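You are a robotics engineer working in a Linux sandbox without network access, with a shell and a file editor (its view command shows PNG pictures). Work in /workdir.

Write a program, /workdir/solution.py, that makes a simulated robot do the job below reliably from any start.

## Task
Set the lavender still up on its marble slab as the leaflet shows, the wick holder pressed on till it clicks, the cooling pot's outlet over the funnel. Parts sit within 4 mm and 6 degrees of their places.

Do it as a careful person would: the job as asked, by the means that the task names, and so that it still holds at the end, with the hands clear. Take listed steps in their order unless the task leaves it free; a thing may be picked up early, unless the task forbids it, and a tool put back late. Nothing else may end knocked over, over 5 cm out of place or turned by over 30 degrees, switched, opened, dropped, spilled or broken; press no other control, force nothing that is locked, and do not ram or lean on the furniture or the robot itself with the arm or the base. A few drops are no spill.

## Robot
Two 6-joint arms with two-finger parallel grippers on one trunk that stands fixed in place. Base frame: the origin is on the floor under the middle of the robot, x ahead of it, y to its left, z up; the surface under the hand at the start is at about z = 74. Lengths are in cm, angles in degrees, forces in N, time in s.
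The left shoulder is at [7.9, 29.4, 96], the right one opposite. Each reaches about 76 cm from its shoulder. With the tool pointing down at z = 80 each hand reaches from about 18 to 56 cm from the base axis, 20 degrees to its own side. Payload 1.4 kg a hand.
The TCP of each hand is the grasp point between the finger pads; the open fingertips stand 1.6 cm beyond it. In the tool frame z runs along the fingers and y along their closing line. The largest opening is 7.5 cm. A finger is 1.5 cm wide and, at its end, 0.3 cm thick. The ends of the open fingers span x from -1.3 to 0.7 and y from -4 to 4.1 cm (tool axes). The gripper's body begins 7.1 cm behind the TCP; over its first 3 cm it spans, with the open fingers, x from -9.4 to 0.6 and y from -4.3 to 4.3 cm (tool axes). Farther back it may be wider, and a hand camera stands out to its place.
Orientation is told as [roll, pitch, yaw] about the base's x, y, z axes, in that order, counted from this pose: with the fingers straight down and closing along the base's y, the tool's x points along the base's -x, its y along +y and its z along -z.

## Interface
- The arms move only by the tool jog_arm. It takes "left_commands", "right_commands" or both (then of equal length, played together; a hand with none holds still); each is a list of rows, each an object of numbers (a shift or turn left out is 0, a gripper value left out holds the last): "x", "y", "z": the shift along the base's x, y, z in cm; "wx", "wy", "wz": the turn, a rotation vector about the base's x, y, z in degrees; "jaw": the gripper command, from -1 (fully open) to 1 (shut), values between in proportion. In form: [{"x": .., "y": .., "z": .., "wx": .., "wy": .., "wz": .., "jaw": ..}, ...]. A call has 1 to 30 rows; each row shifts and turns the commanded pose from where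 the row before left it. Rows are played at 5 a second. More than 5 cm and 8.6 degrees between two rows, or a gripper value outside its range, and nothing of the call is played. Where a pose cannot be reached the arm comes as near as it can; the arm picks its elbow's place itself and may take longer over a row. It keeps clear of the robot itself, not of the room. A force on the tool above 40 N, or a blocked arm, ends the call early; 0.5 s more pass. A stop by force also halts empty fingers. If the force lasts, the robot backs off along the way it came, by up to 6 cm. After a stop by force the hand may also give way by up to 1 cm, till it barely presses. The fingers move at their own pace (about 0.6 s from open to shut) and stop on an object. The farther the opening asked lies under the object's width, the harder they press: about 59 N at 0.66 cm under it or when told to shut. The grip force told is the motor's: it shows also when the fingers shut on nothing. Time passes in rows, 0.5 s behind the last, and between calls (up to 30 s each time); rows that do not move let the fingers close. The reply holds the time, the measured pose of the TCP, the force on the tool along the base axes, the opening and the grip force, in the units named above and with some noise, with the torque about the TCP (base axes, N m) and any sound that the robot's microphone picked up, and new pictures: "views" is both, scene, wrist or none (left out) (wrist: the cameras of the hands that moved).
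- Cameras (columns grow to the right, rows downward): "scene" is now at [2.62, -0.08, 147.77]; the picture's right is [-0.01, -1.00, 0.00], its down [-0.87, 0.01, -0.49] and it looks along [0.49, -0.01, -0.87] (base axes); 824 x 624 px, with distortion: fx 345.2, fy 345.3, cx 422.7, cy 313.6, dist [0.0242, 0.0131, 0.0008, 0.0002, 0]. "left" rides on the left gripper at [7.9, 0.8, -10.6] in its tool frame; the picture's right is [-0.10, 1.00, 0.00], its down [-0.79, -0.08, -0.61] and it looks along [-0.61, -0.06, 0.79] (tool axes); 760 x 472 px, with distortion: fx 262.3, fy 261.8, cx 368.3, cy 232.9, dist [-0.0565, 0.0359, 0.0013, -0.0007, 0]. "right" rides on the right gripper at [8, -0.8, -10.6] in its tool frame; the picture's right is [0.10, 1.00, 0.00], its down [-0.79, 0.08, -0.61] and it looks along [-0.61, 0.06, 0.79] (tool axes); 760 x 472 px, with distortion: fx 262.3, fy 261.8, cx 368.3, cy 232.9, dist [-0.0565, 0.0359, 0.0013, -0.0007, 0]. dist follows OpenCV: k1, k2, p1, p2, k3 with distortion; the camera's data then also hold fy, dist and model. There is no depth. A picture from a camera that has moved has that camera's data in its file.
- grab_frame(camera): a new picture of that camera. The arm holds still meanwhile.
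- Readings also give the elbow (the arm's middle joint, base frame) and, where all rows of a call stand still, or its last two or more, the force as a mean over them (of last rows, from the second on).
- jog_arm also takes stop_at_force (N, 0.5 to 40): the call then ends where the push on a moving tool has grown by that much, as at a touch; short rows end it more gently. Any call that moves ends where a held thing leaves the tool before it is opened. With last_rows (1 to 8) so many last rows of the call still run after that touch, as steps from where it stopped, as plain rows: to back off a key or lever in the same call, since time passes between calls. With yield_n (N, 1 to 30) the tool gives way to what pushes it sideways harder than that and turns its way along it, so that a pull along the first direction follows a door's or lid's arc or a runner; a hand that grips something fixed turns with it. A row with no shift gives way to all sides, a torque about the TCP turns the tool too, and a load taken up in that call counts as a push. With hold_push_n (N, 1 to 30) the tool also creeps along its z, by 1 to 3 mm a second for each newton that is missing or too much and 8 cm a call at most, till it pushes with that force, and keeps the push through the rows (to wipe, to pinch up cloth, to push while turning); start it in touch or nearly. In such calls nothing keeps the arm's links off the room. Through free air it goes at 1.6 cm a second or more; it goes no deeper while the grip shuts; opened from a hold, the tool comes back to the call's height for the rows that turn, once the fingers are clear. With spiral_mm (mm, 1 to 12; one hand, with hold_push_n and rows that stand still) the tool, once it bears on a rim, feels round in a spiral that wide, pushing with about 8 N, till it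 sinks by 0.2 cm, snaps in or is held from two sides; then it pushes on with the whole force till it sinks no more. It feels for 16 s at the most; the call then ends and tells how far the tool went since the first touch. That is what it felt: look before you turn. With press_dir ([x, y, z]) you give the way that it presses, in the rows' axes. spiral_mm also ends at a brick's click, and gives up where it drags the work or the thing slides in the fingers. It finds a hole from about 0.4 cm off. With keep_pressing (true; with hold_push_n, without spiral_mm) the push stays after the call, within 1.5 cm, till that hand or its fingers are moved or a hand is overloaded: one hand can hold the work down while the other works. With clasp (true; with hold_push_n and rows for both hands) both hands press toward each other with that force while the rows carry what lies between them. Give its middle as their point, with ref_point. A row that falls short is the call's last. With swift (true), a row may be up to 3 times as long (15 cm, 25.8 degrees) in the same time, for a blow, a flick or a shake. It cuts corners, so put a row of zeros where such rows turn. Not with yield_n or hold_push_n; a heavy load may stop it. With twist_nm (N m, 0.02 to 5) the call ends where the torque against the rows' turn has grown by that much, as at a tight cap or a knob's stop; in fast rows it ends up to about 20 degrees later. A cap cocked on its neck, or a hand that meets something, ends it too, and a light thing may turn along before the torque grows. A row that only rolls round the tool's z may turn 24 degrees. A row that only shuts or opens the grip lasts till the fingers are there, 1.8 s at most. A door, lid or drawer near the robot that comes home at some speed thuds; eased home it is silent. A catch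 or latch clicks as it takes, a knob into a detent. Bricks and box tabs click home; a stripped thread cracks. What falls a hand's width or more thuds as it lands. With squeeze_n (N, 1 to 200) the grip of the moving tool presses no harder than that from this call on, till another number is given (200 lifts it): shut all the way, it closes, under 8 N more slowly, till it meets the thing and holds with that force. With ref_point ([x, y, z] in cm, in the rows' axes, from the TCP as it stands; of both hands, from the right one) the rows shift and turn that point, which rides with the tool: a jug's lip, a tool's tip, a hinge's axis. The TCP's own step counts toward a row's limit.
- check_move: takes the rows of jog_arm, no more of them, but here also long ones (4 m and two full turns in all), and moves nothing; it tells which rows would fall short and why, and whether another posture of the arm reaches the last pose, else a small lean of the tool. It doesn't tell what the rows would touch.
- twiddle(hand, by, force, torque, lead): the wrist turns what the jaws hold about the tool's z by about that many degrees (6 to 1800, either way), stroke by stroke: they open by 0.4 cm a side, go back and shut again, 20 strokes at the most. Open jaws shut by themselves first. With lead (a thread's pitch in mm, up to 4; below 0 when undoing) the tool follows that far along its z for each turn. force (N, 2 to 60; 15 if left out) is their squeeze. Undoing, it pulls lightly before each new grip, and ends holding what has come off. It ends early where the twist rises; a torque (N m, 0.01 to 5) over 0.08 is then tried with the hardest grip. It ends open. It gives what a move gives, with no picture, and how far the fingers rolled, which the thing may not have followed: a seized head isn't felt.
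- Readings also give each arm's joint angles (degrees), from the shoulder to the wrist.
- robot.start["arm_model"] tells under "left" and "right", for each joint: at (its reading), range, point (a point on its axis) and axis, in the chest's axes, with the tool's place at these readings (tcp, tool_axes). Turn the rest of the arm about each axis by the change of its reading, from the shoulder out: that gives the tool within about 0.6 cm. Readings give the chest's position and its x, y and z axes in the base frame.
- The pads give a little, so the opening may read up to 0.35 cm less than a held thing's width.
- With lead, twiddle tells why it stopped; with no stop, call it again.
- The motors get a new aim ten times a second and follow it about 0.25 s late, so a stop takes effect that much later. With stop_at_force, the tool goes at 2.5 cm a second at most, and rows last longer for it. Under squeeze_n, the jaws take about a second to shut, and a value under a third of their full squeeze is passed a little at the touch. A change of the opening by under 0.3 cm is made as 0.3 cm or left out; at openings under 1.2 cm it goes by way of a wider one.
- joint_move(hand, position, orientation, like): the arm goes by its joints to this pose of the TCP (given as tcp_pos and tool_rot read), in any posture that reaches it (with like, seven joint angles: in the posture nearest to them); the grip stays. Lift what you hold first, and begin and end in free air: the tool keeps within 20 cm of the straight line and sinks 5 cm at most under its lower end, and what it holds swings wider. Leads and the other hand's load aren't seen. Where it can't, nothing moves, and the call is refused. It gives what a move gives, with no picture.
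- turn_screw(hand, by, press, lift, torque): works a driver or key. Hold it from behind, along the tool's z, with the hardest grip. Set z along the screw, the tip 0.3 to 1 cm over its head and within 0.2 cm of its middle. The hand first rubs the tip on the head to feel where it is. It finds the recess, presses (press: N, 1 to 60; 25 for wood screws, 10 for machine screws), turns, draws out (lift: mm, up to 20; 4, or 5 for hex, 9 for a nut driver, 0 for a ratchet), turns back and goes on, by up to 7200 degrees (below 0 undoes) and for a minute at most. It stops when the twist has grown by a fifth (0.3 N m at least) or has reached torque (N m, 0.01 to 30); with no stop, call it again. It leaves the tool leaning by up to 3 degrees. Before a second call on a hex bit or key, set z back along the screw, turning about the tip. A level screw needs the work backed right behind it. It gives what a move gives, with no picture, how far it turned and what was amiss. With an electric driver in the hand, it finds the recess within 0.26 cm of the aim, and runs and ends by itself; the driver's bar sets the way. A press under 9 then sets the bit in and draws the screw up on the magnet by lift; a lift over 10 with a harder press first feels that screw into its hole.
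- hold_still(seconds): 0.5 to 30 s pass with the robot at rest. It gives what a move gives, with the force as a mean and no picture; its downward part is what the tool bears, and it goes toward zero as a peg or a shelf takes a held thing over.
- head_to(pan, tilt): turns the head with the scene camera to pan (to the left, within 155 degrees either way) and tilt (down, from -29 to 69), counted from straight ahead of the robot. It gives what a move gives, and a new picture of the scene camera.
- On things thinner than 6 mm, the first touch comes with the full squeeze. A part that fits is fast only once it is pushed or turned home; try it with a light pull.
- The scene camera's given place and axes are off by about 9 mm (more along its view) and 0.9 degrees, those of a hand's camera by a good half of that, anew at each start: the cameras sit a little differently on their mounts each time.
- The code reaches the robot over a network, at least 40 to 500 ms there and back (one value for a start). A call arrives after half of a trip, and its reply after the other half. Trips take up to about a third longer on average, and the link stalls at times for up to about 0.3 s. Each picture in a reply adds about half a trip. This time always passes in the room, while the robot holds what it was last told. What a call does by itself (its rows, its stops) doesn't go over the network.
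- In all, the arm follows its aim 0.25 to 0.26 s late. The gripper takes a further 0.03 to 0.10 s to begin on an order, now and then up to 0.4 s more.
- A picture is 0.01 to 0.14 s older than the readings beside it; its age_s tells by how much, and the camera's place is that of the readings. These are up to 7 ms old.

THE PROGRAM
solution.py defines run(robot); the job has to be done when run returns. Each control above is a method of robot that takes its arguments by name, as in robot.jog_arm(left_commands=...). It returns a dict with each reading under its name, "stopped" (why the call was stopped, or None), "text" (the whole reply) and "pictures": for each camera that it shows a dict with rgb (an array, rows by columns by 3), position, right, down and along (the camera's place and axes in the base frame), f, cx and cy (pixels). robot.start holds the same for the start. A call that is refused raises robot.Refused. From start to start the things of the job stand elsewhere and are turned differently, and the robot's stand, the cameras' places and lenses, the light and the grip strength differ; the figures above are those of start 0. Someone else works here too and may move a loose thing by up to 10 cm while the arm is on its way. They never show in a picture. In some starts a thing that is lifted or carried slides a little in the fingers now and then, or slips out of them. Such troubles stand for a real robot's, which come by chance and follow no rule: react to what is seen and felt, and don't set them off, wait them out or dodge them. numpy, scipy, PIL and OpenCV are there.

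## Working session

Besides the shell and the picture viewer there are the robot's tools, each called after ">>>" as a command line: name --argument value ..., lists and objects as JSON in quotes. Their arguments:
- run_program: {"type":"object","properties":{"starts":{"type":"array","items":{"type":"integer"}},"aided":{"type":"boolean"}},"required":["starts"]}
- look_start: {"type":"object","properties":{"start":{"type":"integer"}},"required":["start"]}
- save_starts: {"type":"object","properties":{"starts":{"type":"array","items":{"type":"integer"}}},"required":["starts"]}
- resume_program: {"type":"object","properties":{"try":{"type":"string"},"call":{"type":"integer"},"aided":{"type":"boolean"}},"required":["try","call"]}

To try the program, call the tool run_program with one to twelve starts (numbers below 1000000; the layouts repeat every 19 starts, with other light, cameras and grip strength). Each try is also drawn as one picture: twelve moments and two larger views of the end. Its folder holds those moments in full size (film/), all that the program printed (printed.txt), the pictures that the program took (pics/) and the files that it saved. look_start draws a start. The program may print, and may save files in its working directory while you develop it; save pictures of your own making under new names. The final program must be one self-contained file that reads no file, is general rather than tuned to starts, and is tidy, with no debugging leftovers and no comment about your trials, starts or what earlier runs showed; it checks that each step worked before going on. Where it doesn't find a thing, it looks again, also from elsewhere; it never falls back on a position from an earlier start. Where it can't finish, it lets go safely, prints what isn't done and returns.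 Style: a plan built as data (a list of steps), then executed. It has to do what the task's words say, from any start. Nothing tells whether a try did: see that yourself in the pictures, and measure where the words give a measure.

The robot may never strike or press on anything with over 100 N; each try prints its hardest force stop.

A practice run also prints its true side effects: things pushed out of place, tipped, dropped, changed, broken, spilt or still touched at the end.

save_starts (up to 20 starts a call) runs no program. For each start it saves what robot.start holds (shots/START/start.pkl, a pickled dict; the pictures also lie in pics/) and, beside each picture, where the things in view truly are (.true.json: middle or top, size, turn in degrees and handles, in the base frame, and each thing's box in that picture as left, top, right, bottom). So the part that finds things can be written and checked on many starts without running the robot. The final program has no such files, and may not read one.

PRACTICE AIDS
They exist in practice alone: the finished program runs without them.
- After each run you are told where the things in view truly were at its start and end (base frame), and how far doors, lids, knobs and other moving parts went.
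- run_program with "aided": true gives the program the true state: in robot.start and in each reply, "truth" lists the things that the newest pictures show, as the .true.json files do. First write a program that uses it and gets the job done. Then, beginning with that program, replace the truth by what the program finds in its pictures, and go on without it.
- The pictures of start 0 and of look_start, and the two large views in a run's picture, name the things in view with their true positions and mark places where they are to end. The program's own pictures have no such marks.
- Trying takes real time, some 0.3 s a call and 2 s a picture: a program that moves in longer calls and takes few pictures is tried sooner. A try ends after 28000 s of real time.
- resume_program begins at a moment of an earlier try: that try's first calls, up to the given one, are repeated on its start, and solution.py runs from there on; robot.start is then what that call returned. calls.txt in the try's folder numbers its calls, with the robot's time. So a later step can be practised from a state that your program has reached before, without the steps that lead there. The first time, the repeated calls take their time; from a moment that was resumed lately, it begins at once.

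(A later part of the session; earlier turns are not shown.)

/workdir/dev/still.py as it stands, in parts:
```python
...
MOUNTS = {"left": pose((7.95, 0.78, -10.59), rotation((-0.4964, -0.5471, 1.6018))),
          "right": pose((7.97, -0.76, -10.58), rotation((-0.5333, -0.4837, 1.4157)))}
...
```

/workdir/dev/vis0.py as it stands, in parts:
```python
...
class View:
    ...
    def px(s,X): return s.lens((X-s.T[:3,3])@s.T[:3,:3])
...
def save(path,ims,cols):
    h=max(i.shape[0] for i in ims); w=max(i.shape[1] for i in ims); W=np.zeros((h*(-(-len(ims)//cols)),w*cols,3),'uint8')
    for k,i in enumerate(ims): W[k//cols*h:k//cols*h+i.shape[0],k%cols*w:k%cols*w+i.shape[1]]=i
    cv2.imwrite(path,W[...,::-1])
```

```bash
cd /workdir; cat dev/src/20_arm.py dev/src/30_kit.py dev/src/60_control.py dev/src/70_plan.py
```

```text
# ---------------------------------------------------------------------------------- arm model

SIDES = {"left": 1, "right": -1}
JOINT_LOW = np.array([-143, -83, 25, -84, 8, -113])
JOINT_HIGH = np.array([168, 113, 165, 84, 172, 113])
STRAIGHT_AHEAD = np.array([0, 0, 90, 0, 90, 0])
POINTING_DOWN = np.diag([-1.0, 1.0, -1.0])
WIDEST = 7.5
MOUNTS = {"left": pose((7.95, 0.78, -10.59), rotation((-0.4964, -0.5471, 1.6018))),
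          "right": pose((7.97, -0.76, -10.58), rotation((-0.5333, -0.4837, 1.4157)))}
# One finger's outline as its camera sees it: x, y outward from the pad, z in the tool frame.
FINGER = np.array([(-4.8, 0.02, -4.2), (-1.6, 0, 0.47), (-0.52, 0, 1.58), (0.48, 0, 1.56),
                   (0.57, 0.21, 1.49), (0.6, 0.68, -1.24), (0.58, 1.89, -4.07)])


def aim(azimuth, pitch):
    """Tool axes with a level closing line, leaning by pitch from straight down toward azimuth."""
    return about(UP, azimuth) @ about((0, -1, 0), pitch) @ POINTING_DOWN


def finger_spheres():
    rows = []
    for z in (1.45, 0.95, 0.3, -0.5, -1.4, -2.4, -3.5, -4.7, -6.0):
        radius = np.interp(z, (-6.0, -4.1, -1.3, 1.5), (1.5, 1.05, 0.42, 0.15))
        front, back = 0.7 - radius, np.interp(z, (-6.5, 0.4, 1.6), (-8.3, -1.5, -0.4)) + radius
        count = int((front - back) / max(0.6, 1.5 * radius)) + 2
        rows += [(x, radius, z, radius) for x in np.linspace(front, back, count)]
    return np.array(rows)


class Linkage:
    """The nominal kinematics of one arm, and spheres that fill its links."""

    def __init__(self, hand):
        self.side = side = SIDES[hand]
        self.base = np.array([6, 30 * side, 96.0])
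        self.pivots = self.base + [(0, 0, 0), (2, 0, 0), (2, 0, 26.4), (26.5, 0, 32.4), (33.9, 0, 32.4), (33.9, 0, 32.4)]
        self.axes = np.array([(0, 0, -side), (0, 1, 0), (0, 1, 0), (0, 1, 0), (0, 0, side), (-side, 0, 0)], float)
        self.tip = pose(self.base + (50.53, 0, 28), np.array([[0, 0, 1], [0, 1, 0], [-1, 0, 0.0]]))
        self.limbs = [(1, [(2, 0, z, 5) for z in (8, 14, 20)] + [(2, 0, 26.4, 6.5)]),
                      (2, [(x, 0, 32.4, 4.2) for x in (4, 9, 14, 18, 22, 26.5)]),
                      (3, [(33.9, 0, 39.4, 4.7), (30, 0, 36, 3)]),
                      (4, [(33.9, 0, 32.4, 4.0)])]
        lens = MOUNTS[hand] @ (0, 0, -1.1, 1)
        stalk = [np.r_[p, 0.6] for p in np.linspace(lens[:3], (-2, 0, -13.5), 8)[1:]]
        body = [(x, y, -8.4, 1.9) for x in (-1, -4.4, -7.8) for y in (-2.9, 0, 2.9)]
        self.hand = np.array(body + [(-4.4, 0, -11, 3.4), (-4.4, 0, -13.8, 3.4), np.r_[lens[:3], 1.8]] + stalk)
        self.finger = finger_spheres()
        self.limb_count = sum(len(rows) for _, rows in self.limbs)

    def frames(self, joints):
        """How each link has moved from the straight-ahead posture."""
        result, frame = [], np.eye(4)
        for pivot, axis, angle in zip(self.pivots, self.axes, np.moveaxis(joints - STRAIGHT_AHEAD, -1, 0)):
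            turn = about(axis, angle)
            frame = frame @ pose(pivot - turn @ pivot, turn)
            result.append(frame)
        return result

    def tool(self, joints):
        return self.frames(joints)[-1] @ self.tip

    def jacobian(self, joints, point):
        """The motion of a point that rides with the tool, for each degree of each joint."""
        frames = np.array(self.frames(joints))
        axes = np.einsum("jab,jb->ja", frames[:, :3, :3], self.axes)
        pivots = apply(frames, self.pivots[:, None])[:, 0]
        return np.radians(np.c_[np.cross(axes, point - pivots), axes].T)

    def weight_moments(self, joints):
        """The torque of the arm's own weight on each joint, in N m."""
        frames = self.frames(joints)
        links = ((1, (2, 0, 13), 14), (2, (14, 0, 30), 10), (3, (32, 0, 35), 4.5), (4, (34, 0, 32), 4), (5, (42, 0, 31.5), 7))
        return sum(-weight / 100 * np.degrees(self.jacobian(joints, apply(frames[k], self.base + at)[0])[2])
                   * (np.arange(6) <= k) for k, at, weight in links)

    def solve(self, tools):
        """The joint angles for tool poses; NaN where they are out of reach."""
        x, z = tools[..., :3, 0], tools[..., :3, 2]
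        wrist = tools[..., :3, 3] - 16.63 * z - 4.4 * x - self.base
        azimuth = heading(wrist)
        axes = about(UP, -azimuth) @ tools[..., :3, :3]
        swing = np.degrees(np.arcsin(np.clip(axes[..., 1, 2], -1, 1)))
        dip = np.arctan2(-axes[..., 2, 2], axes[..., 0, 2])
        rest = about(UP, -swing) @ about((0, 1, 0), -np.degrees(dip)) @ axes
        roll = np.degrees(np.arctan2(rest[..., 1, 0], -rest[..., 2, 0]))
        out, up = norm(wrist[..., :2]) - 2 - 7.4 * np.cos(dip), wrist[..., 2] + 7.4 * np.sin(dip)
        upper, lower = 26.4, np.hypot(24.5, 6)
        cosine = (out ** 2 + up ** 2 - upper ** 2 - lower ** 2) / (2 * upper * lower)
        bend = np.arccos(np.where(abs(cosine) <= 1, cosine, np.nan))
        shoulder = np.degrees(np.arctan2(out, up) - np.arctan2(lower * np.sin(bend), upper + lower * np.cos(bend)))
        elbow = np.degrees(bend + np.arctan2(6, 24.5))
        return np.stack([-self.side * azimuth, shoulder, elbow, np.degrees(dip) - shoulder - elbow + 90,
                         90 + self.side * swing, -self.side * roll], axis=-1)

    def spheres(self, joints, opening, load=np.zeros((0, 3))):
        """Centres and radii: first the fingers, then a load given in the tool frame, hand, arm."""
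        frames = self.frames(joints)
        finger = self.finger + [0, opening / 2, 0, 0]
        riding = np.vstack([finger, finger * [1, -1, 1, 1], np.c_[load, np.zeros(len(load))], self.hand])
        groups = [(frames[-1] @ self.tip, riding)]
        groups += [(frames[link], np.array(rows) + np.r_[self.base, 0]) for link, rows in self.limbs]
        return (np.concatenate([apply(frame, rows[:, :3]) for frame, rows in groups], axis=-2),
                np.concatenate([rows[:, 3] for _, rows in groups]))


def joint_room(joints):
    """Degrees left to the nearest joint limit; negative where a pose is out of reach."""
    return np.nan_to_num(np.minimum(joints - JOINT_LOW, JOINT_HIGH - joints).min(-1), nan=-1)


LINKAGES = {hand: Linkage(hand) for hand in SIDES}


# ------------------------------------------------------------------------------------ the kit

def ring(paint, inner, outer, low, high, frame=np.eye(4)):
    return Lathe(paint, [(inner, low), (outer, low), (outer, high), (inner, high), (inner, low)], frame)

def can(paint, r, h): return Lathe(paint, [(0, 0), (r, 0), (r, h), (0, h)])

KIT = {
    "slab": Part([Block("white", (-15.5, -6.8, 0), (15.5, 6.8, 1.4)), ring("brass", 2.35, 3.67, 1.4, 2, pose((-9.3, 0, 0))),
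                  ring("brass", 2.93, 3.24, 1.4, 2, pose((4.2, 0, 0))), ring("brass", 2.23, 2.53, 1.4, 2, pose((11.45, 0, 0)))], period=360),
    "burner": Part([can("brass", 2.2, 3.2)]), "wick holder": Part([can("white", 1.05, 1.9)]),
    "trivet": Part([can("black", 4.25, 5.8)]), "boiler": Part([can("copper", 5, 7.4)]), "column": Part([can("copper", 2.9, 5.7)]),
    "sieve": Part([can("purple", 2.4, 6)]), "dome": Part([can("copper", 3.45, 6.6)]), "flask": Part([can("blue", 2.1, 5)]),
    "funnel": Part([can("white", 1.8, 2.9)]), "pedestal": Part([can("copper", 2.8, 7)]),
    "pot": Part([can("copper", 3.55, 7.5), rod("brass", (3, 0, 1.5), (7.4, 0, 1), 0.5)]), "coil": Part([can("copper", 3, 10.5)]),
    "thermometer": Part([can("white", 1.5, 2.3)]),
    "pipe": Part([Block("copper", (-7.8, -1.05, 0), (7.8, 1.05, 9.5))]),
    "holder": Part([Block("wood", (-9, -4.5, 0), (9, 4.5, 2))]),
    "leaflet": Part([Block("white", (-21, 0, 0), (21, 10, 30), pose((0, -9.65, 0), about((1, 0, 0), -25.0)))]),
}


# -------------------------------------------------------------------------------- arm control

FRICTION_LAG = np.array([0.55, 1.5, 1.27, 1.16, 1.2, 1.0])
SAG = np.array([0, -0.15, -0.3, 0, 0, 0])
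ROW_KEYS = ("x", "y", "z", "wx", "wy", "wz")


class Arm:
    """Drives one arm through joint readings, leading each joint by the lag of its friction."""

    def __init__(self, robot, hand):
        self.robot, self.hand, self.linkage = robot, hand, LINKAGES[hand]
        self.joints, self.sense = None, np.zeros(6)
        self.read(robot.start)
        self.command = self.joints.copy()
        self.push = np.zeros(6)

    def read(self, reply):
        axes = Rotation.from_euler("xyz", reply[self.hand + "_tool_rot"], degrees=True).as_matrix()
        joints = self.linkage.solve(pose(reply[self.hand + "_tcp_pos"], axes @ POINTING_DOWN))
        self.joints, self.opening, self.reply = joints, reply[self.hand + "_gripper_width"], reply

    def rows(self, commands, step=4.9, turn=8.4):
        rows, tools = [], self.linkage.tool(np.vstack([self.command, commands]))
        for start, end in zip(tools, tools[1:]):
            motion = motion_between(start, end) * np.repeat([1, np.degrees(1)], 3)
            count = int(max(norm(motion[:3]) / step, norm(motion[3:]) / turn)) + 1
            rows += [dict(zip(ROW_KEYS, map(float, motion / count))) for _ in range(count)]
        return rows

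    def play(self, commands, opening=None, look=False, **options):
        rows = self.rows(commands)
        if opening is not None:
            rows[0]["jaw"] = float(np.clip(1 - 2 * opening / WIDEST, -1, 1))
        while rows:
            if look and len(rows) <= 30:
                options["views"] = "wrist"
            reply = self.robot.jog_arm(**{self.hand + "_commands": rows[:30]}, **options)
            self.read(reply)
            rows = rows[30:]
        self.command = commands[-1].copy()
        return reply

    def paced(self, waypoints, speed):
        """One posture for each row along the waypoints, easing in and out."""
        fine = np.vstack([waypoints[:1]] + [np.linspace(a, b, 9)[1:] for a, b in zip(waypoints, waypoints[1:])])
        tools = self.linkage.tool(fine)
        turn = Rotation.from_matrix(tools[1:, :3, :3] @ tools[:-1, :3, :3].swapaxes(1, 2)).magnitude()
        steps = np.max([norm(np.diff(tools[:, :3, 3], axis=0)) / 4.4, np.degrees(turn) / 7.6,
                        abs(np.diff(fine, axis=0)).max(1) / 10], axis=0) / speed
        along = np.r_[0, np.cumsum(steps + 1e-9)]
        strides = np.r_[0.5, np.ones(max(int(np.ceil(along[-1] - 1.55)), 0)), 0.65, 0.3, 0.1]
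        marks = np.cumsum(strides) / strides.sum() * along[-1]
        return np.array([np.interp(marks, along, column) for column in fine.T]).T

    def follow(self, postures, **options):
        commands, last = [], self.joints
        for posture in postures:
            self.push = np.clip(self.push + (posture - last) / 0.1, -1, 1)
            commands.append(posture + SAG + self.push * FRICTION_LAG)
            last = posture
        return self.play(np.array(commands), **options)


# ----------------------------------------------------------------------------------- planning

FAR = 4.0
TRAVEL_GAP = 2.6
PACE = np.array([0.2, 0.2, 0.16, 0.13, 0.13, 0.13])
TRUNK = Part([Block("black", (-12, -42, 70), (13, 42, 91)), Block("black", (-6, -7, 91), (7, 7, 155))])


class Room:
    """What one arm has to keep clear of, with the opening and the load that it has."""

    def __init__(self, linkage, things, other_arm, opening, load=np.zeros((0, 3))):
        self.linkage, self.things, self.other_arm = linkage, things, other_arm
        self.opening, self.load = opening, load

    def gaps(self, joints):
        """The spheres' centres in these postures, and how far each is from touching anything."""
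        centres, radii = self.linkage.spheres(joints, self.opening, self.load)
        points, size = centres.reshape(-1, 3), np.tile(radii, len(joints))
        gap = np.minimum(points[:, 2] - TABLE - size, FAR)
        for part, frame in self.things:
            near = norm(points - apply(frame, part.middle)) < part.radius + size + FAR
            if near.any():
                gap[near] = np.minimum(gap[near], part.distance(local(frame, points[near])) - size[near])
        for centre, radius in zip(*self.other_arm):
            gap = np.minimum(gap, norm(points - centre) - radius - size)
        gap = gap.reshape(centres.shape[:2])
        hand = len(radii) - self.linkage.limb_count
        gap[:, :hand] = np.minimum(gap[:, :hand], TRUNK.distance(centres[:, :hand].reshape(-1, 3)).reshape(-1, hand) - radii[:hand])
        for k in range(hand, hand + 8):
            gap[:, :hand] = np.minimum(gap[:, :hand], norm(centres[:, :hand] - centres[:, k, None]) - radii[:hand] - radii[k] + 1)
        return centres, gap

    def route(self, start, goal, random):
        """Waypoints from one posture to another: a lazily checked road map."""
        ends = np.array([start, goal])
        end_centres, end_gaps = self.gaps(ends)

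        def clear(postures):
            centres, gap = self.gaps(postures)
            away = norm(centres[:, None] - end_centres)
            return (gap >= np.minimum((end_gaps - 0.25 + 0.1 * margin * away).min(1), margin)).all(1)

        def passable(a, b):
            return clear(np.linspace(a, b, int(abs(b - a) @ PACE * 2) + 3)[1:-1]).all()

        margin = TRAVEL_GAP
        if passable(start, goal):
            return ends, 1.0
        lifts = self.linkage.solve(raised(self.linkage.tool(ends)[:, None], np.array([3, 6, 10, 15, 21, 28]))).reshape(-1, 6)
        for count, spread, margin in ((50, 0.6, TRAVEL_GAP), (160, 1.0, 1.9), (300, 1.5, 1.2)):
            share = random.uniform(-0.1, 1.1, (count, 1))
            strays = start + share * (goal - start) + spread * random.normal((0, -12, -5, 8, 0, 0), (14, 18, 20, 22, 14, 20), (count, 6))
            nodes = np.vstack([lifts, strays])
            nodes = nodes[joint_room(nodes) > 0]
            nodes = np.vstack([ends, nodes[clear(nodes)]])
            cost, checked = norm((nodes[:, None] - nodes) * PACE) + 1.0, set()
            cost[0, 1] = cost[1, 0] = np.inf
            for _ in range(120):
                length, before = dijkstra(cost, indices=0, return_predecessors=True)
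                if np.isinf(length[1]):
                    break
                path = [1]
                while path[0] != 0:
                    path.insert(0, before[path[0]])
                for a, b in zip(path, path[1:]):
                    if (a, b) not in checked and not passable(nodes[a], nodes[b]):
                        cost[a, b] = cost[b, a] = np.inf
                        break
                    checked.add((a, b))
                else:
                    return nodes[path], margin / TRAVEL_GAP
        raise Trouble("no free way for the arm")
```

```bash
cd /workdir; cat dev/vis0.py dev/lay.py dev/side.py; cat solution.py
```

```text
import numpy as np, cv2, pickle
from scipy.spatial.transform import Rotation as Rot
np.set_printoptions(precision=2,suppress=True,linewidth=170)
cv2.setNumThreads(1)
def rotv(v): return cv2.Rodrigues(np.asarray(v,float))[0]
def logv(R): return Rot.from_matrix(R).as_rotvec()
def pose(R=None,t=(0,0,0)):
    T=np.eye(4); T[:3,3]=t
    if R is not None: T[:3,:3]=R
    return T
def upright(x,y,z,yaw=0): return pose(rotv([0,0,yaw]),(x,y,z))
def inv(T): return pose(T[:3,:3].T,-T[:3,:3].T@T[:3,3])
def app(T,X): return X@T[:3,:3].T+T[:3,3]
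def nudge(T,d): return pose(rotv(d[3:])@T[:3,:3],T[:3,3]+d[:3])
def diff(A,B): return np.r_[A[:3,3]-B[:3,3],logv(A[:3,:3]@B[:3,:3].T)]
class View:
    def __init__(s,pic):
        s.rgb=pic['rgb']; s.f=np.array([pic['f'],pic['fy']]); s.c=np.array([pic['cx'],pic['cy']]); s.k=np.array(pic['dist'])
        U,_,V=np.linalg.svd(np.array([pic['right'],pic['down'],pic['along']]).T)
        s.T0=pose(U@V,pic['position']); s.T=s.T0.copy()
        s.img=cv2.GaussianBlur(np.sqrt(s.rgb.astype(np.float32)/255+0.02),(0,0),0.7)
        s.free=np.ones(s.rgb.shape[:2],bool)
    def lens(s,X):
        z=np.maximum(X[...,2],0.5); x=X[...,0]/z; y=X[...,1]/z; r=np.minimum(x*x+y*y,6); k1,k2,p1,p2,_=s.k
        g=1+k1*r+k2*r*r
        return np.stack([x*g+2*p1*x*y+p2*(r+2*x*x),y*g+p1*(r+2*y*y)+2*p2*x*y],-1)*s.f+s.c
    def px(s,X): return s.lens((X-s.T[:3,3])@s.T[:3,:3])
    def ray(s,uv):
        K=np.array([[s.f[0],0,s.c[0]],[0,s.f[1],s.c[1]],[0,0,1]])
        xy=cv2.undistortPointsIter(np.asarray(uv,float).reshape(-1,1,2),K,s.k,None,None,(3,30,1e-6)).reshape(-1,2)
        return np.c_[xy,np.ones(len(xy))]@s.T[:3,:3].T
    def on(s,uv,z):
        d=s.ray(uv); return s.T[:3,3]+d*((z-s.T[2,3])/d[:,2])[:,None]
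    def sample(s,uv,img=None):
        return cv2.remap(s.img if img is None else img,uv[...,0].astype(np.float32),uv[...,1].astype(np.float32),cv2.INTER_LINEAR,borderMode=cv2.BORDER_REPLICATE)
    def usable(s,uv,m=3):
        h,w=s.free.shape; i=np.round(uv).astype(int)
        ok=(i[...,0]>=m)&(i[...,0]<w-m)&(i[...,1]>=m)&(i[...,1]<h-m)
        return ok&s.free[np.clip(i[...,1],0,h-1),np.clip(i[...,0],0,w-1)]
class Lathe:
    """profile: (r, z, crease weight), anticlockwise in the r-z plane (material on the left)"""
    def __init__(s,prof,at=(0,0,0),limb=None):
        p=np.array(prof,float); s.p=p[:,:2]; s.w=p[:,2]; s.at=np.array(at,float)
        d=np.diff(s.p,axis=0); s.d=d; s.n=np.c_[d[:,1],-d[:,0]]/np.linalg.norm(d,axis=1)[:,None]
        s.limb=np.ones(len(d)) if limb is None else np.array(limb,float)
    def edges(s,C,gap):
        C=C-s.at; rho=np.hypot(C[0],C[1]); az=np.arctan2(C[1],C[0]); X=[];T=[];W=[];I=[]
        lim=(s.n[:,0]*s.p[:-1,0]+s.n[:,1]*(s.p[:-1,1]-C[2]))
        for i,((r,z),w) in enumerate(zip(s.p,s.w)):
            if r<1e-6 or w<0: continue
            m=max(12,int(2*np.pi*r/gap)); a=(np.arange(m)+.5)*2*np.pi/m
            front=[s.n[j,0]*rho*np.cos(a)>lim[j] for j in (max(i-1,0),min(i,len(s.n)-1))]
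            keep=(front[0]|front[1]) if w>0 else (front[0]^front[1])
            a=a[keep]+az
            X.append(np.c_[r*np.cos(a),r*np.sin(a),np.full(len(a),z)]); T.append(np.c_[-np.sin(a),np.cos(a),0*a]); W.append(np.full(len(a),w if w>0 else 1.)); I.append(np.c_[np.full(len(a),i),0*a])
        for j,d in enumerate(s.d):
            if s.n[j,0]<=1e-6 or abs(lim[j])>=s.n[j,0]*rho or s.limb[j]<=0: continue
            m=max(1,int(round(np.linalg.norm(d)/gap))); u=(np.arange(m)+.5)/m; rz=s.p[j]+u[:,None]*d
            for sg in (1,-1):
                a=az+sg*np.arccos(lim[j]/(s.n[j,0]*rho))
                X.append(np.c_[rz[:,0]*np.cos(a),rz[:,0]*np.sin(a),rz[:,1]]); T.append(np.tile([d[0]*np.cos(a),d[0]*np.sin(a),d[1]],(m,1))/np.linalg.norm(d)); W.append(np.full(m,s.limb[j])); I.append(np.c_[np.full(m,j),u])
        return np.vstack(X)+s.at,np.vstack(T),np.concatenate(W),np.vstack(I)
    def hides(s,X,C,skip=0.06):
        X=X-s.at; D=C-s.at-X; L=np.linalg.norm(D,axis=1)[:,None]; D=D/L
        A=(D[:,0]**2+D[:,1]**2)[:,None]; B=(X[:,0]*D[:,0]+X[:,1]*D[:,1])[:,None]; Q=(X[:,0]**2+X[:,1]**2)[:,None]
        dz=np.where(abs(s.d[:,1])<1e-4,1e-4,s.d[:,1]); k=s.d[:,0]/dz
        r0=s.p[:-1,0]+k*(X[:,2:]-s.p[:-1,1]); r1=k*D[:,2:]
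        a=A-r1*r1; b=B-r0*r1; c=Q-r0*r0; disc=b*b-a*c; root=np.sqrt(np.maximum(disc,0)); hit=np.zeros(len(X),bool)
        for sg in (1,-1):
            t=(-b+sg*root)/np.where(abs(a)<1e-12,1e-12,a); u=(X[:,2:]+t*D[:,2:]-s.p[:-1,1])/dz
            hit|=((disc>1e-7)&(t>skip)&(t<L)&(u>=0)&(u<=1)).any(1)
        return hit
class Lines:
    def __init__(s,segs): s.segs=[(np.array(a,float),np.array(b,float)) for a,b in segs]
    def edges(s,C,gap):
        X=[];T=[];I=[]
        for j,(a,b) in enumerate(s.segs):
            m=max(2,int(np.linalg.norm(b-a)/gap/2)); u=(np.arange(m)+.5)/m; X.append(a+u[:,None]*(b-a)); T.append(np.tile((b-a)/np.linalg.norm(b-a),(m,1))); I.append(np.c_[np.full(m,j),u])
        X=np.vstack(X); return X,np.vstack(T),np.ones(len(X)),np.vstack(I)
    def hides(s,X,C): return np.zeros(len(X),bool)
def outline(view,shapes,T,others=(),px=4):
    C=app(inv(T),view.T[:3,3]); gap=px*np.linalg.norm(C)/view.f[0]
    E=[sh.edges(C,gap) for sh in shapes]
    X,D,W,I=[np.concatenate(e) for e in zip(*E)]; I=np.c_[np.concatenate([np.full(len(e[0]),k) for k,e in enumerate(E)]),I]
    ok=np.ones(len(X),bool)
    for sh in shapes: ok&=~sh.hides(X,C)
    X=app(T,X); D=D@T[:3,:3].T
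    for shs,To in others:
        Ti=inv(To)
        for sh in shs: ok&=~sh.hides(app(Ti,X),app(Ti,view.T[:3,3]))
    ok&=(X-view.T[:3,3])@view.T[:3,2]>3
    return X[ok],D[ok],W[ok],I[ok]
def normals(view,X,D):
    uv=view.px(X); t=view.px(X+0.01*D)-uv; t/=np.linalg.norm(t,axis=1)[:,None]+1e-12
    return uv,np.c_[t[:,1],-t[:,0]]
def scan(view,uv,n,w):
    """edge peaks along the normals: offsets and strengths"""
    s=np.arange(-2*w-3,2*w+4)*0.5; t=np.c_[-n[:,1],n[:,0]]
    P=uv[:,None]+s[None,:,None]*n[:,None]
    c=sum(view.sample(P+k*t[:,None]) for k in (-1.2,0,1.2))/3
    g=np.linalg.norm(c[:,2:]-c[:,:-2],axis=2); l,m,r=g[:,:-2],g[:,1:-1],g[:,2:]
    peak=(m>l)&(m>=r)&view.usable(P[:,2:-2])
    return s[2:-2]+0.25*(l-r)/np.minimum(l-2*m+r,-1e-9)*peak,m*peak
def pick(off,g,at,sig):
    k=np.argmax(np.minimum(g,0.06)*np.exp(-.5*((off-at[:,None])/sig)**2),1); i=np.arange(len(k))
    return off[i,k],g[i,k]
def jacpx(view,X,n):
    uv=view.px(X)
    return np.stack([((view.px(X+1e-3*e)-uv)*n).sum(1)/1e-3 for e in np.eye(3)],1)
def shift(view,uv,n,W,reach,step=1):
    gx=cv2.Sobel(view.img,-1,1,0)/4; gy=cv2.Sobel(view.img,-1,0,1)/4
    h,w=view.free.shape; ok=view.usable(uv,-reach); uv,n,W=np.round(uv[ok]).astype(int),n[ok],W[ok]
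    S=np.zeros((2*reach+1,2*reach+1),np.float32); pad=2*reach+2; b=np.round(np.arctan2(n[:,1],n[:,0])/np.pi*8).astype(int)%8
    for k in np.unique(b):
        g=np.minimum(np.linalg.norm(gx*np.float32(np.cos(k*np.pi/8))+gy*np.float32(np.sin(k*np.pi/8)),axis=2),0.12)*view.free
        g=np.pad(cv2.GaussianBlur(g,(0,0),step),pad)
        for (u,v),wt in zip(uv[b==k]+pad,W[b==k]): S+=wt*g[v-reach:v+reach+1,u-reach:u+reach+1]
    v,u=np.unravel_index(S.argmax(),S.shape); return np.array([u-reach,v-reach]),S.max()/W.sum()
def fitcam(view,bodies,sig=(1.5,1.5,1.5,.08,.08,.08),reach=0,sched=(10,6,4,2.5,1.5,1,1)):
    T0=view.T.copy(); P=np.diag(1/np.array(sig)**2)
    def get():
        E=[outline(view,sh,T,[b for b in bodies if b[1] is not T]) for sh,T in bodies]
        return [np.concatenate(e) for e in zip(*E)]
    if reach:
        X,D,W,I=get(); uv,n=normals(view,X,D); d,sc=shift(view,uv,n,W,reach,2)
        m=uv[view.usable(uv)].mean(0); a,b=view.ray([m,m+d]); a/=np.linalg.norm(a); b/=np.linalg.norm(b)
        view.T=nudge(view.T,np.r_[0,0,0,np.cross(b,a)])
    for sg in sched:
        X,D,W,I=get(); uv,n=normals(view,X,D); ok=view.usable(uv); X,W,I,uv,n=X[ok],W[ok],I[ok],uv[ok],n[ok]
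        off,g=scan(view,uv,n,int(2*sg+1)); G=jacpx(view,X,n); J=-np.c_[G,np.cross(X-view.T[:3,3],G)]; d=np.zeros(6)
        for it in range(4):
            r,st=pick(off,g,J@d,sg); e=r-J@d; w=W*np.minimum(st/0.05,1)**2/(1+(e/(sg*.5))**2)**2
            H=(J.T*w)@J/1.0+P; d=np.linalg.solve(H,(J.T*w)@r-P@diff(view.T,T0))
        view.T=nudge(view.T,d)
    return dict(X=X,n=n,tgt=uv+r[:,None]*n,w=w,e=e,I=I,H=H,good=np.mean((abs(e)<1)&(st>.02)),G=G,J=J)
def draw(view,bodies,box=None,zoom=1,flip=True):
    im=view.rgb; h,w=im.shape[:2]; x0,y0,x1,y1=box or (0,0,w,h)
    M=np.array([[zoom,0,-x0*zoom+(zoom-1)/2],[0,zoom,-y0*zoom+(zoom-1)/2]],float)
    out=cv2.warpAffine(im,M,(int(round((x1-x0)*zoom)),int(round((y1-y0)*zoom))),flags=cv2.INTER_CUBIC)
    out=(255*np.clip(out/max(np.percentile(out,98),100),0,1)**.8).astype('uint8')
    for sh,T in bodies:
        X,D,W,I=outline(view,sh,T,[b for b in bodies if b[1] is not T],px=max(2,8/zoom))
        for u,v in view.px(X)@M[:,:2].T+M[:,2]:
            if abs(u)<1e4 and abs(v)<1e4: cv2.circle(out,(int(u*16),int(v*16)),14,(0,255,0),-1,cv2.LINE_AA,4)
    return out[::-1,::-1] if flip else out
def save(path,ims,cols):
    h=max(i.shape[0] for i in ims); w=max(i.shape[1] for i in ims); W=np.zeros((h*(-(-len(ims)//cols)),w*cols,3),'uint8')
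    for k,i in enumerate(ims): W[k//cols*h:k//cols*h+i.shape[0],k%cols*w:k%cols*w+i.shape[1]]=i
    cv2.imwrite(path,W[...,::-1])
import pickle,json,glob,numpy as np
NAMES={'marble slab':'slab','spirit burner':'burner','iron trivet':'trivet','copper boiler':'boiler','copper column':'column','lavender sieve':'sieve','onion dome':'dome','scent flask':'flask','little funnel':'funnel','walnut pedestal':'pedestal','cooling pot':'pot','cooling coil':'coil','swan neck pipe':'pipe','still thermometer':'thermometer','wick holder':'wick holder','pipe holder':'holder','leaflet':'leaflet'}
def gather():
    L={}
    for s in range(19):
        T={}
        for f in glob.glob(f'/workdir/shots/{s}/pics/*.true.json'):
            j=json.load(open(f))
            for t in (j if isinstance(j,list) else j['things']): T[NAMES[t['name']]]=t
        for f in glob.glob(f'/workdir/runs/008_start{s+19}/log.pkl'):
            for t in pickle.load(open(f,'rb'))[0].values(): T[NAMES[t['name']]]=t
        L[s]=T
    return L
if __name__=='__main__':
    L=gather()
    for s,T in L.items(): print(s,[n for n in NAMES.values() if n not in T], T.get('leaflet',{}).get('centre'),T.get('leaflet',{}).get('yaw'),T.get('leaflet',{}).get('size'))
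    print(L[0]['pot'])
from vis0 import *
from lay import NAMES
import sys
INV={v:k for k,v in NAMES.items()}
V=pickle.load(open('v9.pkl','rb'))
def level(v,c,half,n=360):
    # virtual camera looking straight at the part, upright
    C=v.T[:3,3]; z=(c-C)/np.linalg.norm(c-C); x=np.cross(z,[0,0,1]); x/=np.linalg.norm(x); y=np.cross(z,x)
    g=np.linspace(-half,half,n); P=c+g[None,:,None]*x+g[:,None,None]*y
    im=cv2.remap(v.rgb,*v.px(P).astype(np.float32).transpose(2,0,1),cv2.INTER_CUBIC)
    return (255*np.clip(im/max(np.percentile(im,98),100),0,1)**.7).astype('uint8')
ims=[]
for n in sys.argv[1:]:
    E=sorted([e for e in V if e[5]==n],key=lambda e:(e[3][2,3]-e[4][INV[n]]['centre'][2])/np.linalg.norm(e[3][:3,3]-e[4][INV[n]]['centre']))
    for s,h,pic,Tc,T,tag in E:
        v=View(pic); v.T=Tc; t=T[INV[n]]; ims.append(level(v,np.array(t['centre']),max(t['size'])*.65+.4))
save('../pics/a.png',ims,5)
import sys,os,time,pickle; sys.path.insert(0,'/workdir/dev')
from still import *
def run(robot):
    st=int(os.getcwd().split('start')[-1]); t0=time.time()
    A={h:Arm(robot,h) for h in SIDES}; T={t['name']:t for t in robot.start['truth']}; out=[]
    PARK={h:LINKAGES[h].solve(pose([25,48*s,100],aim(40.*s,0.))) for h,s in SIDES.items()}
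    def rec(tag,a,goal,*extra): out.append((tag,a.hand,goal.copy(),a.command.copy(),a.joints.copy(),a.reply['time'],time.time()-t0,*extra))
    for h,a in A.items(): a.follow(a.paced(np.array([a.joints,PARK[h]]),1),opening=0.6); rec('park',a,PARK[h])
    if st in (0,3):
        for h,n,w in pickle.load(open('/workdir/dev/sideplan.pkl','rb'))[st]:
            a=A[h]; w[0]=a.joints; ps=a.paced(w,1); r=a.follow(np.vstack([ps,ps[-1:]]),look=bool(n))
            rec(n,a,w[-1],r['pictures'].get(h),r['stopped'],w)
            for t in r.get('truth',[]): T.setdefault(t['name'],t)
    else:
        rng=np.random.default_rng(st); a=A['left' if st%2 else 'right']; s=a.linkage.side
        for k in range(14):
            while True:
                G=pose([rng.uniform(32,58),s*rng.uniform(-5,35),rng.uniform(92,100)],aim(-s*rng.uniform(-10,50),rng.uniform(0,55))); q=a.linkage.solve(raised(G,np.array([4.,0])))
                if joint_room(q).min()>3 and G[2,3]+(G[:3,:3]@MOUNTS[a.hand][:3,3])[2]>90: break
            ps=a.paced(np.array([a.joints,q[0]]),1); a.follow(np.vstack([ps,ps[-1:]])); rec('far',a,q[0],a.push.copy())
            if k%4==0: a.read(robot.hold_still(seconds=1)); rec('wait',a,q[0],a.push.copy())
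            for z in (1.2,.5,.0,-.4,-.8):
                g=a.linkage.solve(raised(G,z)); ps=np.linspace(a.joints,g,int(abs(g-a.joints).max()/.8)+3)[1:]
                a.follow(np.vstack([ps,ps[-1:]]) if k%2 else ps); rec('down',a,g,a.push.copy(),k%2)
            for i in range(3):
                g=a.joints+rng.choice([-1,1],6)*rng.uniform(.15,.6,6); ps=np.linspace(a.joints,g,3)[1:]
                a.follow(np.vstack([ps,ps[-1:]]) if k%2 else ps); rec('fine',a,g,a.push.copy(),k%2)
            a.read(robot.hold_still(seconds=1)); rec('wait',a,g,a.push.copy())
            if k%5==0:
                g=a.joints+.5; Tg=a.linkage.tool(g)
                a.read(robot.joint_move(hand=a.hand,position=Tg[:3,3].tolist(),orientation=Rotation.from_matrix(Tg[:3,:3]@POINTING_DOWN).as_euler('xyz',degrees=True).tolist(),like=np.insert(g,2,0).tolist())); a.command=g.copy(); rec('jm',a,g,a.push.copy())
    pickle.dump((T,out),open('log.pkl','wb'))
```

```bash
cd /workdir/dev; export OMP_NUM_THREADS=1 OPENBLAS_NUM_THREADS=1; cat > t.py <<'E'
from vis0 import *
ims=[]
for s in (19,22,24,27):
    T,out=pickle.load(open(f'../runs/008_start{s}/log.pkl','rb'))
    p=out['scene']; ims.append(p['rgb'][60:460,40:800])
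save('../pics/a.png',ims,2)
E
python t.py; python side.py burner "wick holder" trivet boiler column; cp ../pics/a.png ../pics/b.png; python t.py
```

```text
(no output)
```

View /workdir/pics/a.png

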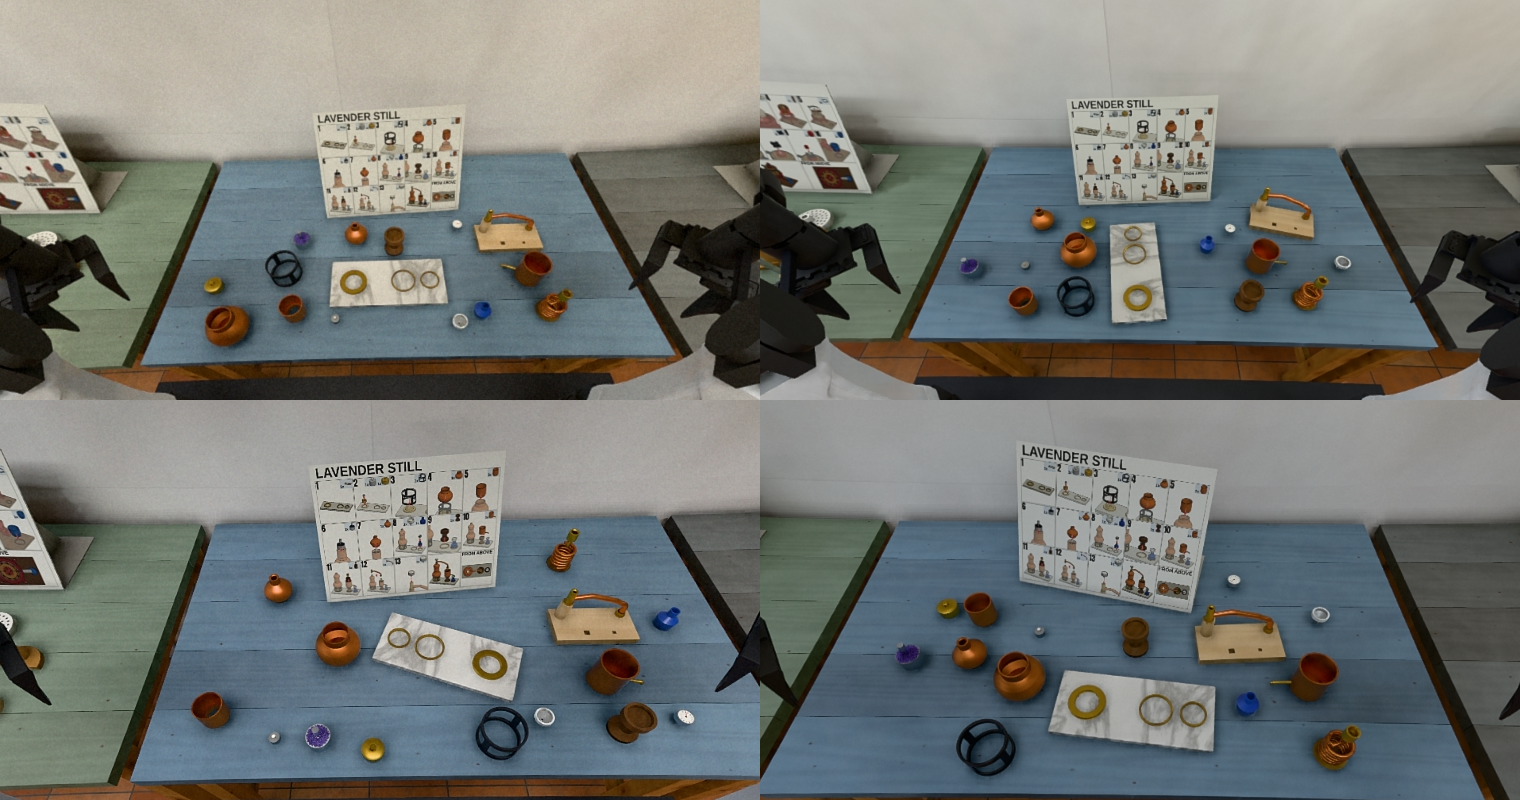

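View /workdir/pics/b.png

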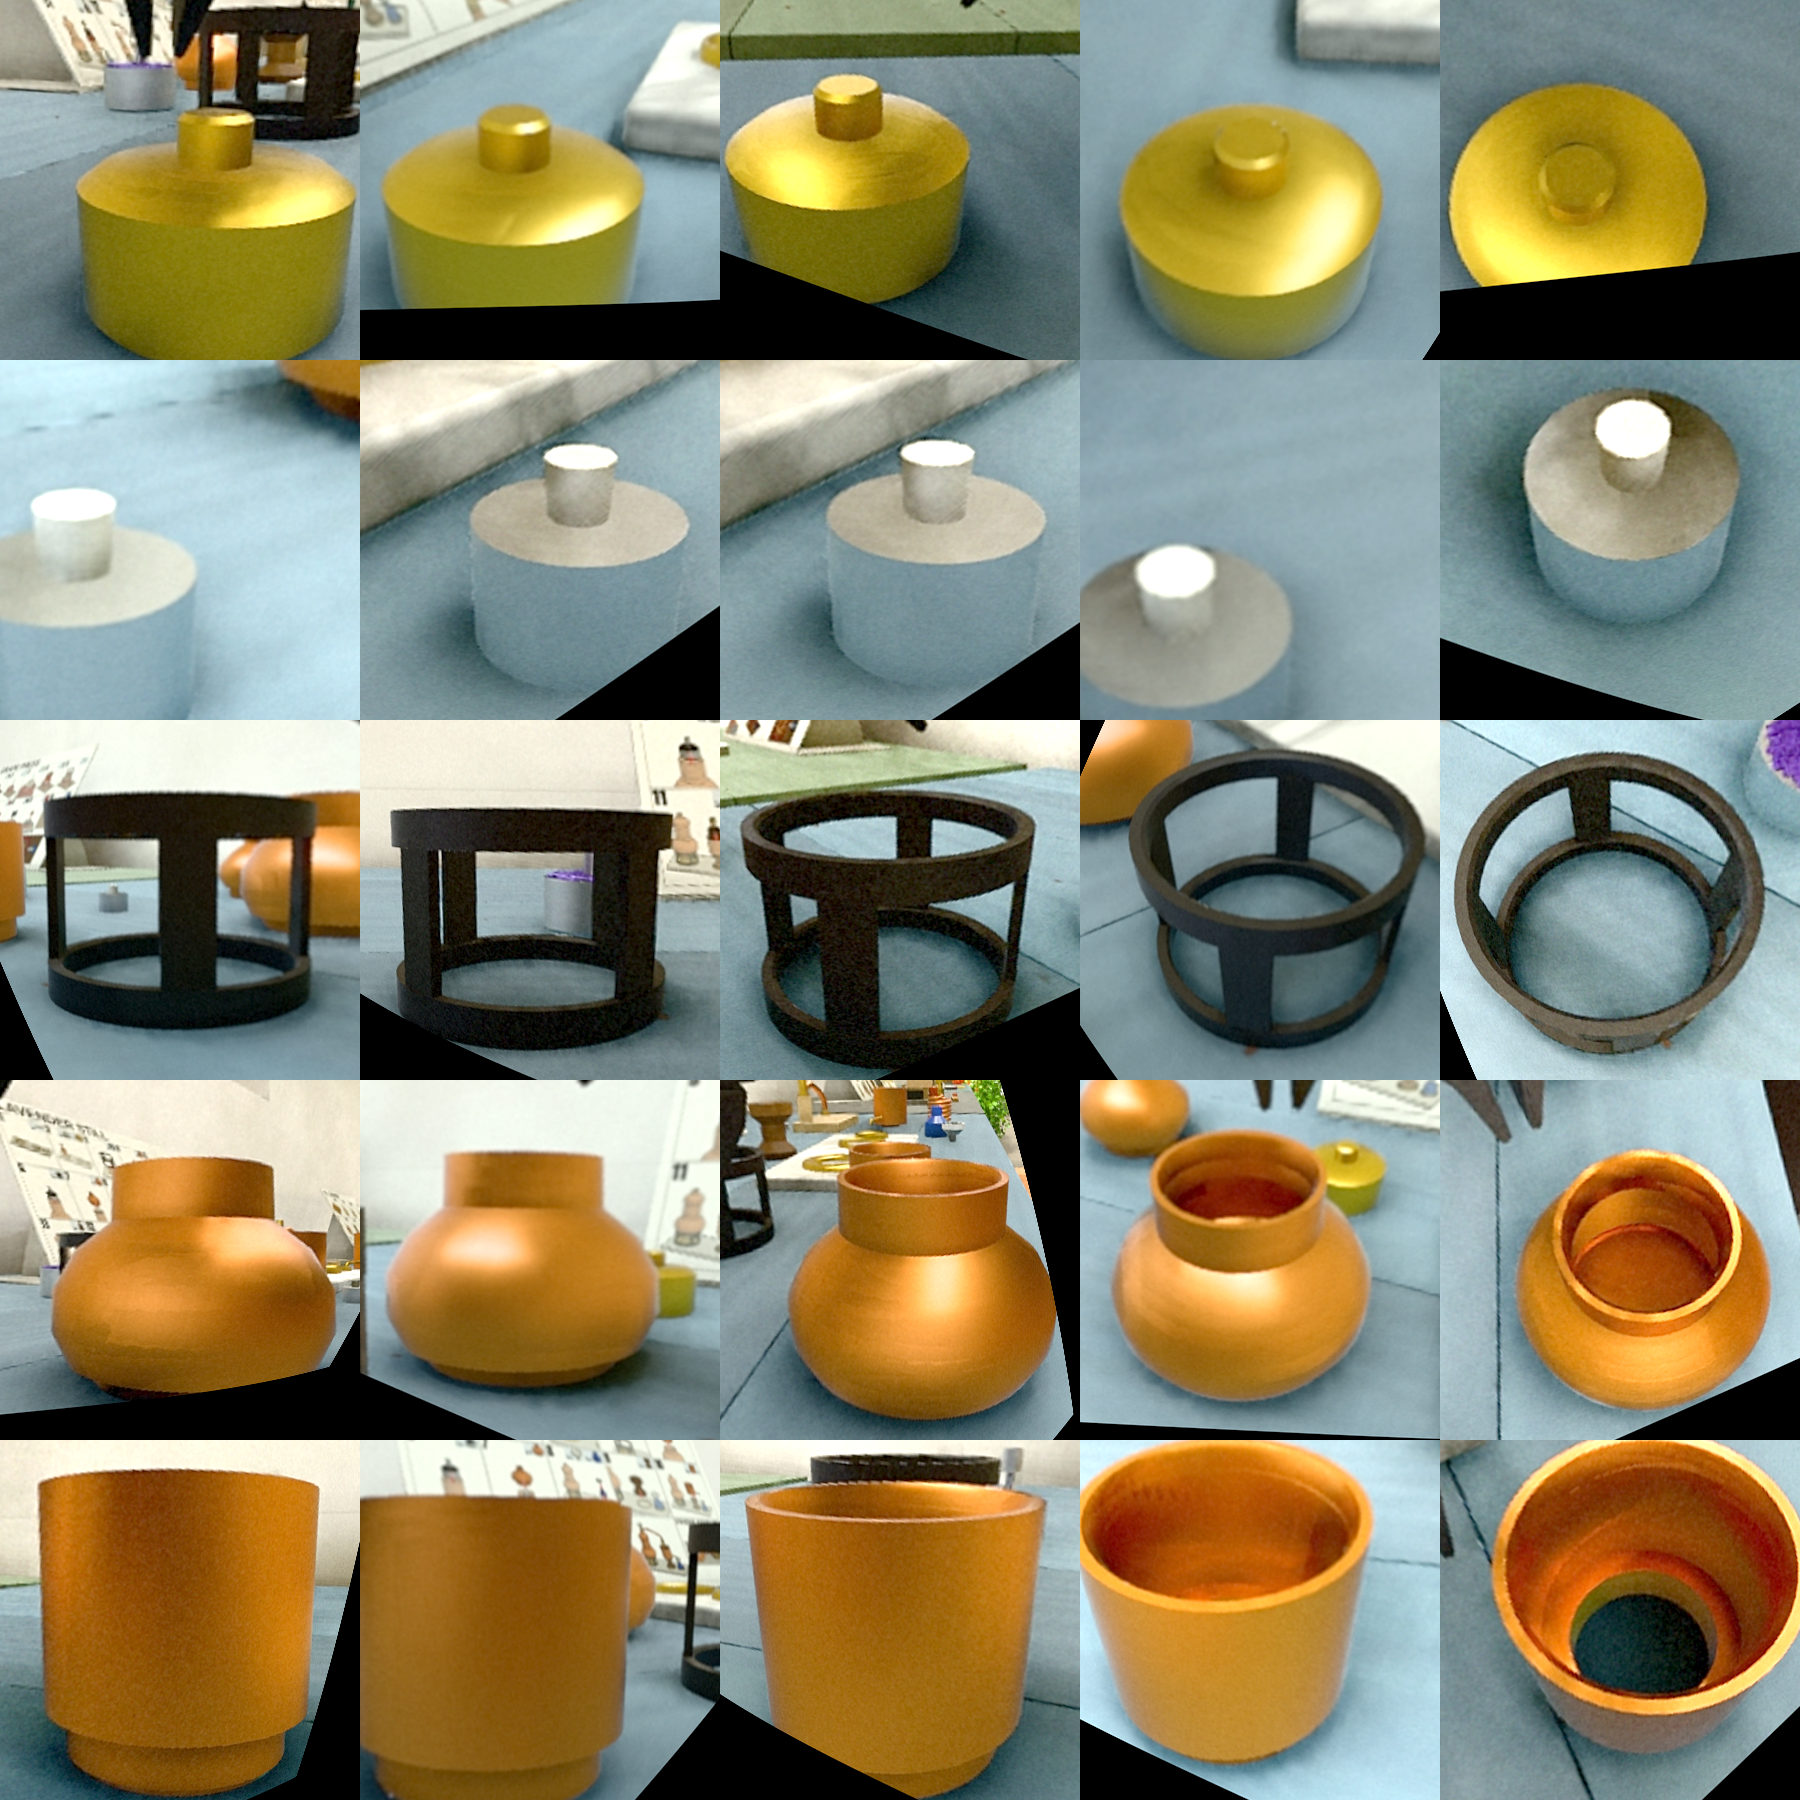

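```bash
cd /workdir/dev; export OMP_NUM_THREADS=1 OPENBLAS_NUM_THREADS=1; cat mk9.py | head -30; cat > t.py <<'E'
from vis0 import *
import still as S
V5=pickle.load(open('v5.pkl','rb'));V9=pickle.load(open('v9.pkl','rb'))
print(V5[0][5],V5[0][2].keys(), V5[0][4]['cooling pot'])
import collections
print(collections.Counter((e[0],e[1],str(e[5])[:6]) for e in V5))
ims=[]
for e,w in ((V5[3],7.5),(V9[40],0.6)):
    v=View(e[2]); v.T=S.MOUNTS[e[1]]; im=(255*(v.rgb/255)**.6).astype('uint8')
    for s in (1,-1):
        P=v.px((S.FINGER+[0,w/2,0])*[1,s,1]); cv2.polylines(im,[P.astype(np.int32)],False,(0,255,0),1)
    ims.append(im)
save('../pics/a.png',ims,2)
E
python t.py
```

```text
from vis0 import *
import still as S
from lay import NAMES
CAL={(0,'left'):[-0.41,-0.21,0.53,0.92,0.74,2.02,-0.05,0.26,0.21,-0.1,-0.22,-0.15],(0,'right'):[-1.09,1.17,-1.01,1.98,0.07,0.15,-0.55,-0.11,0.5,-0.42,0.3,0.05],(3,'left'):[-1.26,1.9,-2.89,4.4,-0.98,-3.49,0.34,0.94,-0.35,0.11,-0.08,-0.07],(3,'right'):[0.38,-1.7,2.18,-1.71,0.46,0.81,0.87,-0.31,0.16,0.05,-0.31,0.14]}
out=[]
for s in (0,3):
    T,log=pickle.load(open(f'../runs/009_start{s}/log.pkl','rb'))
    for e in log:
        if len(e)>7 and e[7] is not None:
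            x=np.array(CAL[s,e[1]]); Tc=S.LINKAGES[e[1]].tool(e[4]+x[:6])@nudge(S.MOUNTS[e[1]],x[6:]/[1,1,1,57,57,57])
            out.append((s,e[1],e[7],Tc,T,e[0]))
pickle.dump(out,open('v9.pkl','wb'))
spirit burner dict_keys(['position', 'right', 'down', 'along', 'f', 'cx', 'cy', 'fy', 'dist', 'model', 'age_s', 'rgb']) {'name': 'cooling pot', 'centre': [44.4, -38.0, 77.7], 'size': [11.0, 7.1, 7.5], 'yaw': 66.0, 'tilt': 0, 'foot_top_z': [74.0, 81.5]}
Counter({(0, 'left', 'slab'): 22, (0, 'right', 'slab'): 22, (3, 'left', 'slab'): 22, (3, 'right', 'slab'): 22, (10, 'left', 'slab'): 22, (10, 'right', 'slab'): 22, (0, 'left', 'copper'): 10, (0, 'right', 'coolin'): 10, (0, 'left', 'spirit'): 5, (0, 'left', 'iron t'): 5, (0, 'left', 'wick h'): 5, (0, 'right', 'scent '): 5, (0, 'right', 'little'): 5, (0, 'right', 'marble'): 5, (0, 'left', 'lavend'): 4, (0, 'left', 'onion '): 1, (0, 'right', 'walnut'): 1, (0, 'right', 'still '): 1, (0, 'right', 'swan n'): 1})
```

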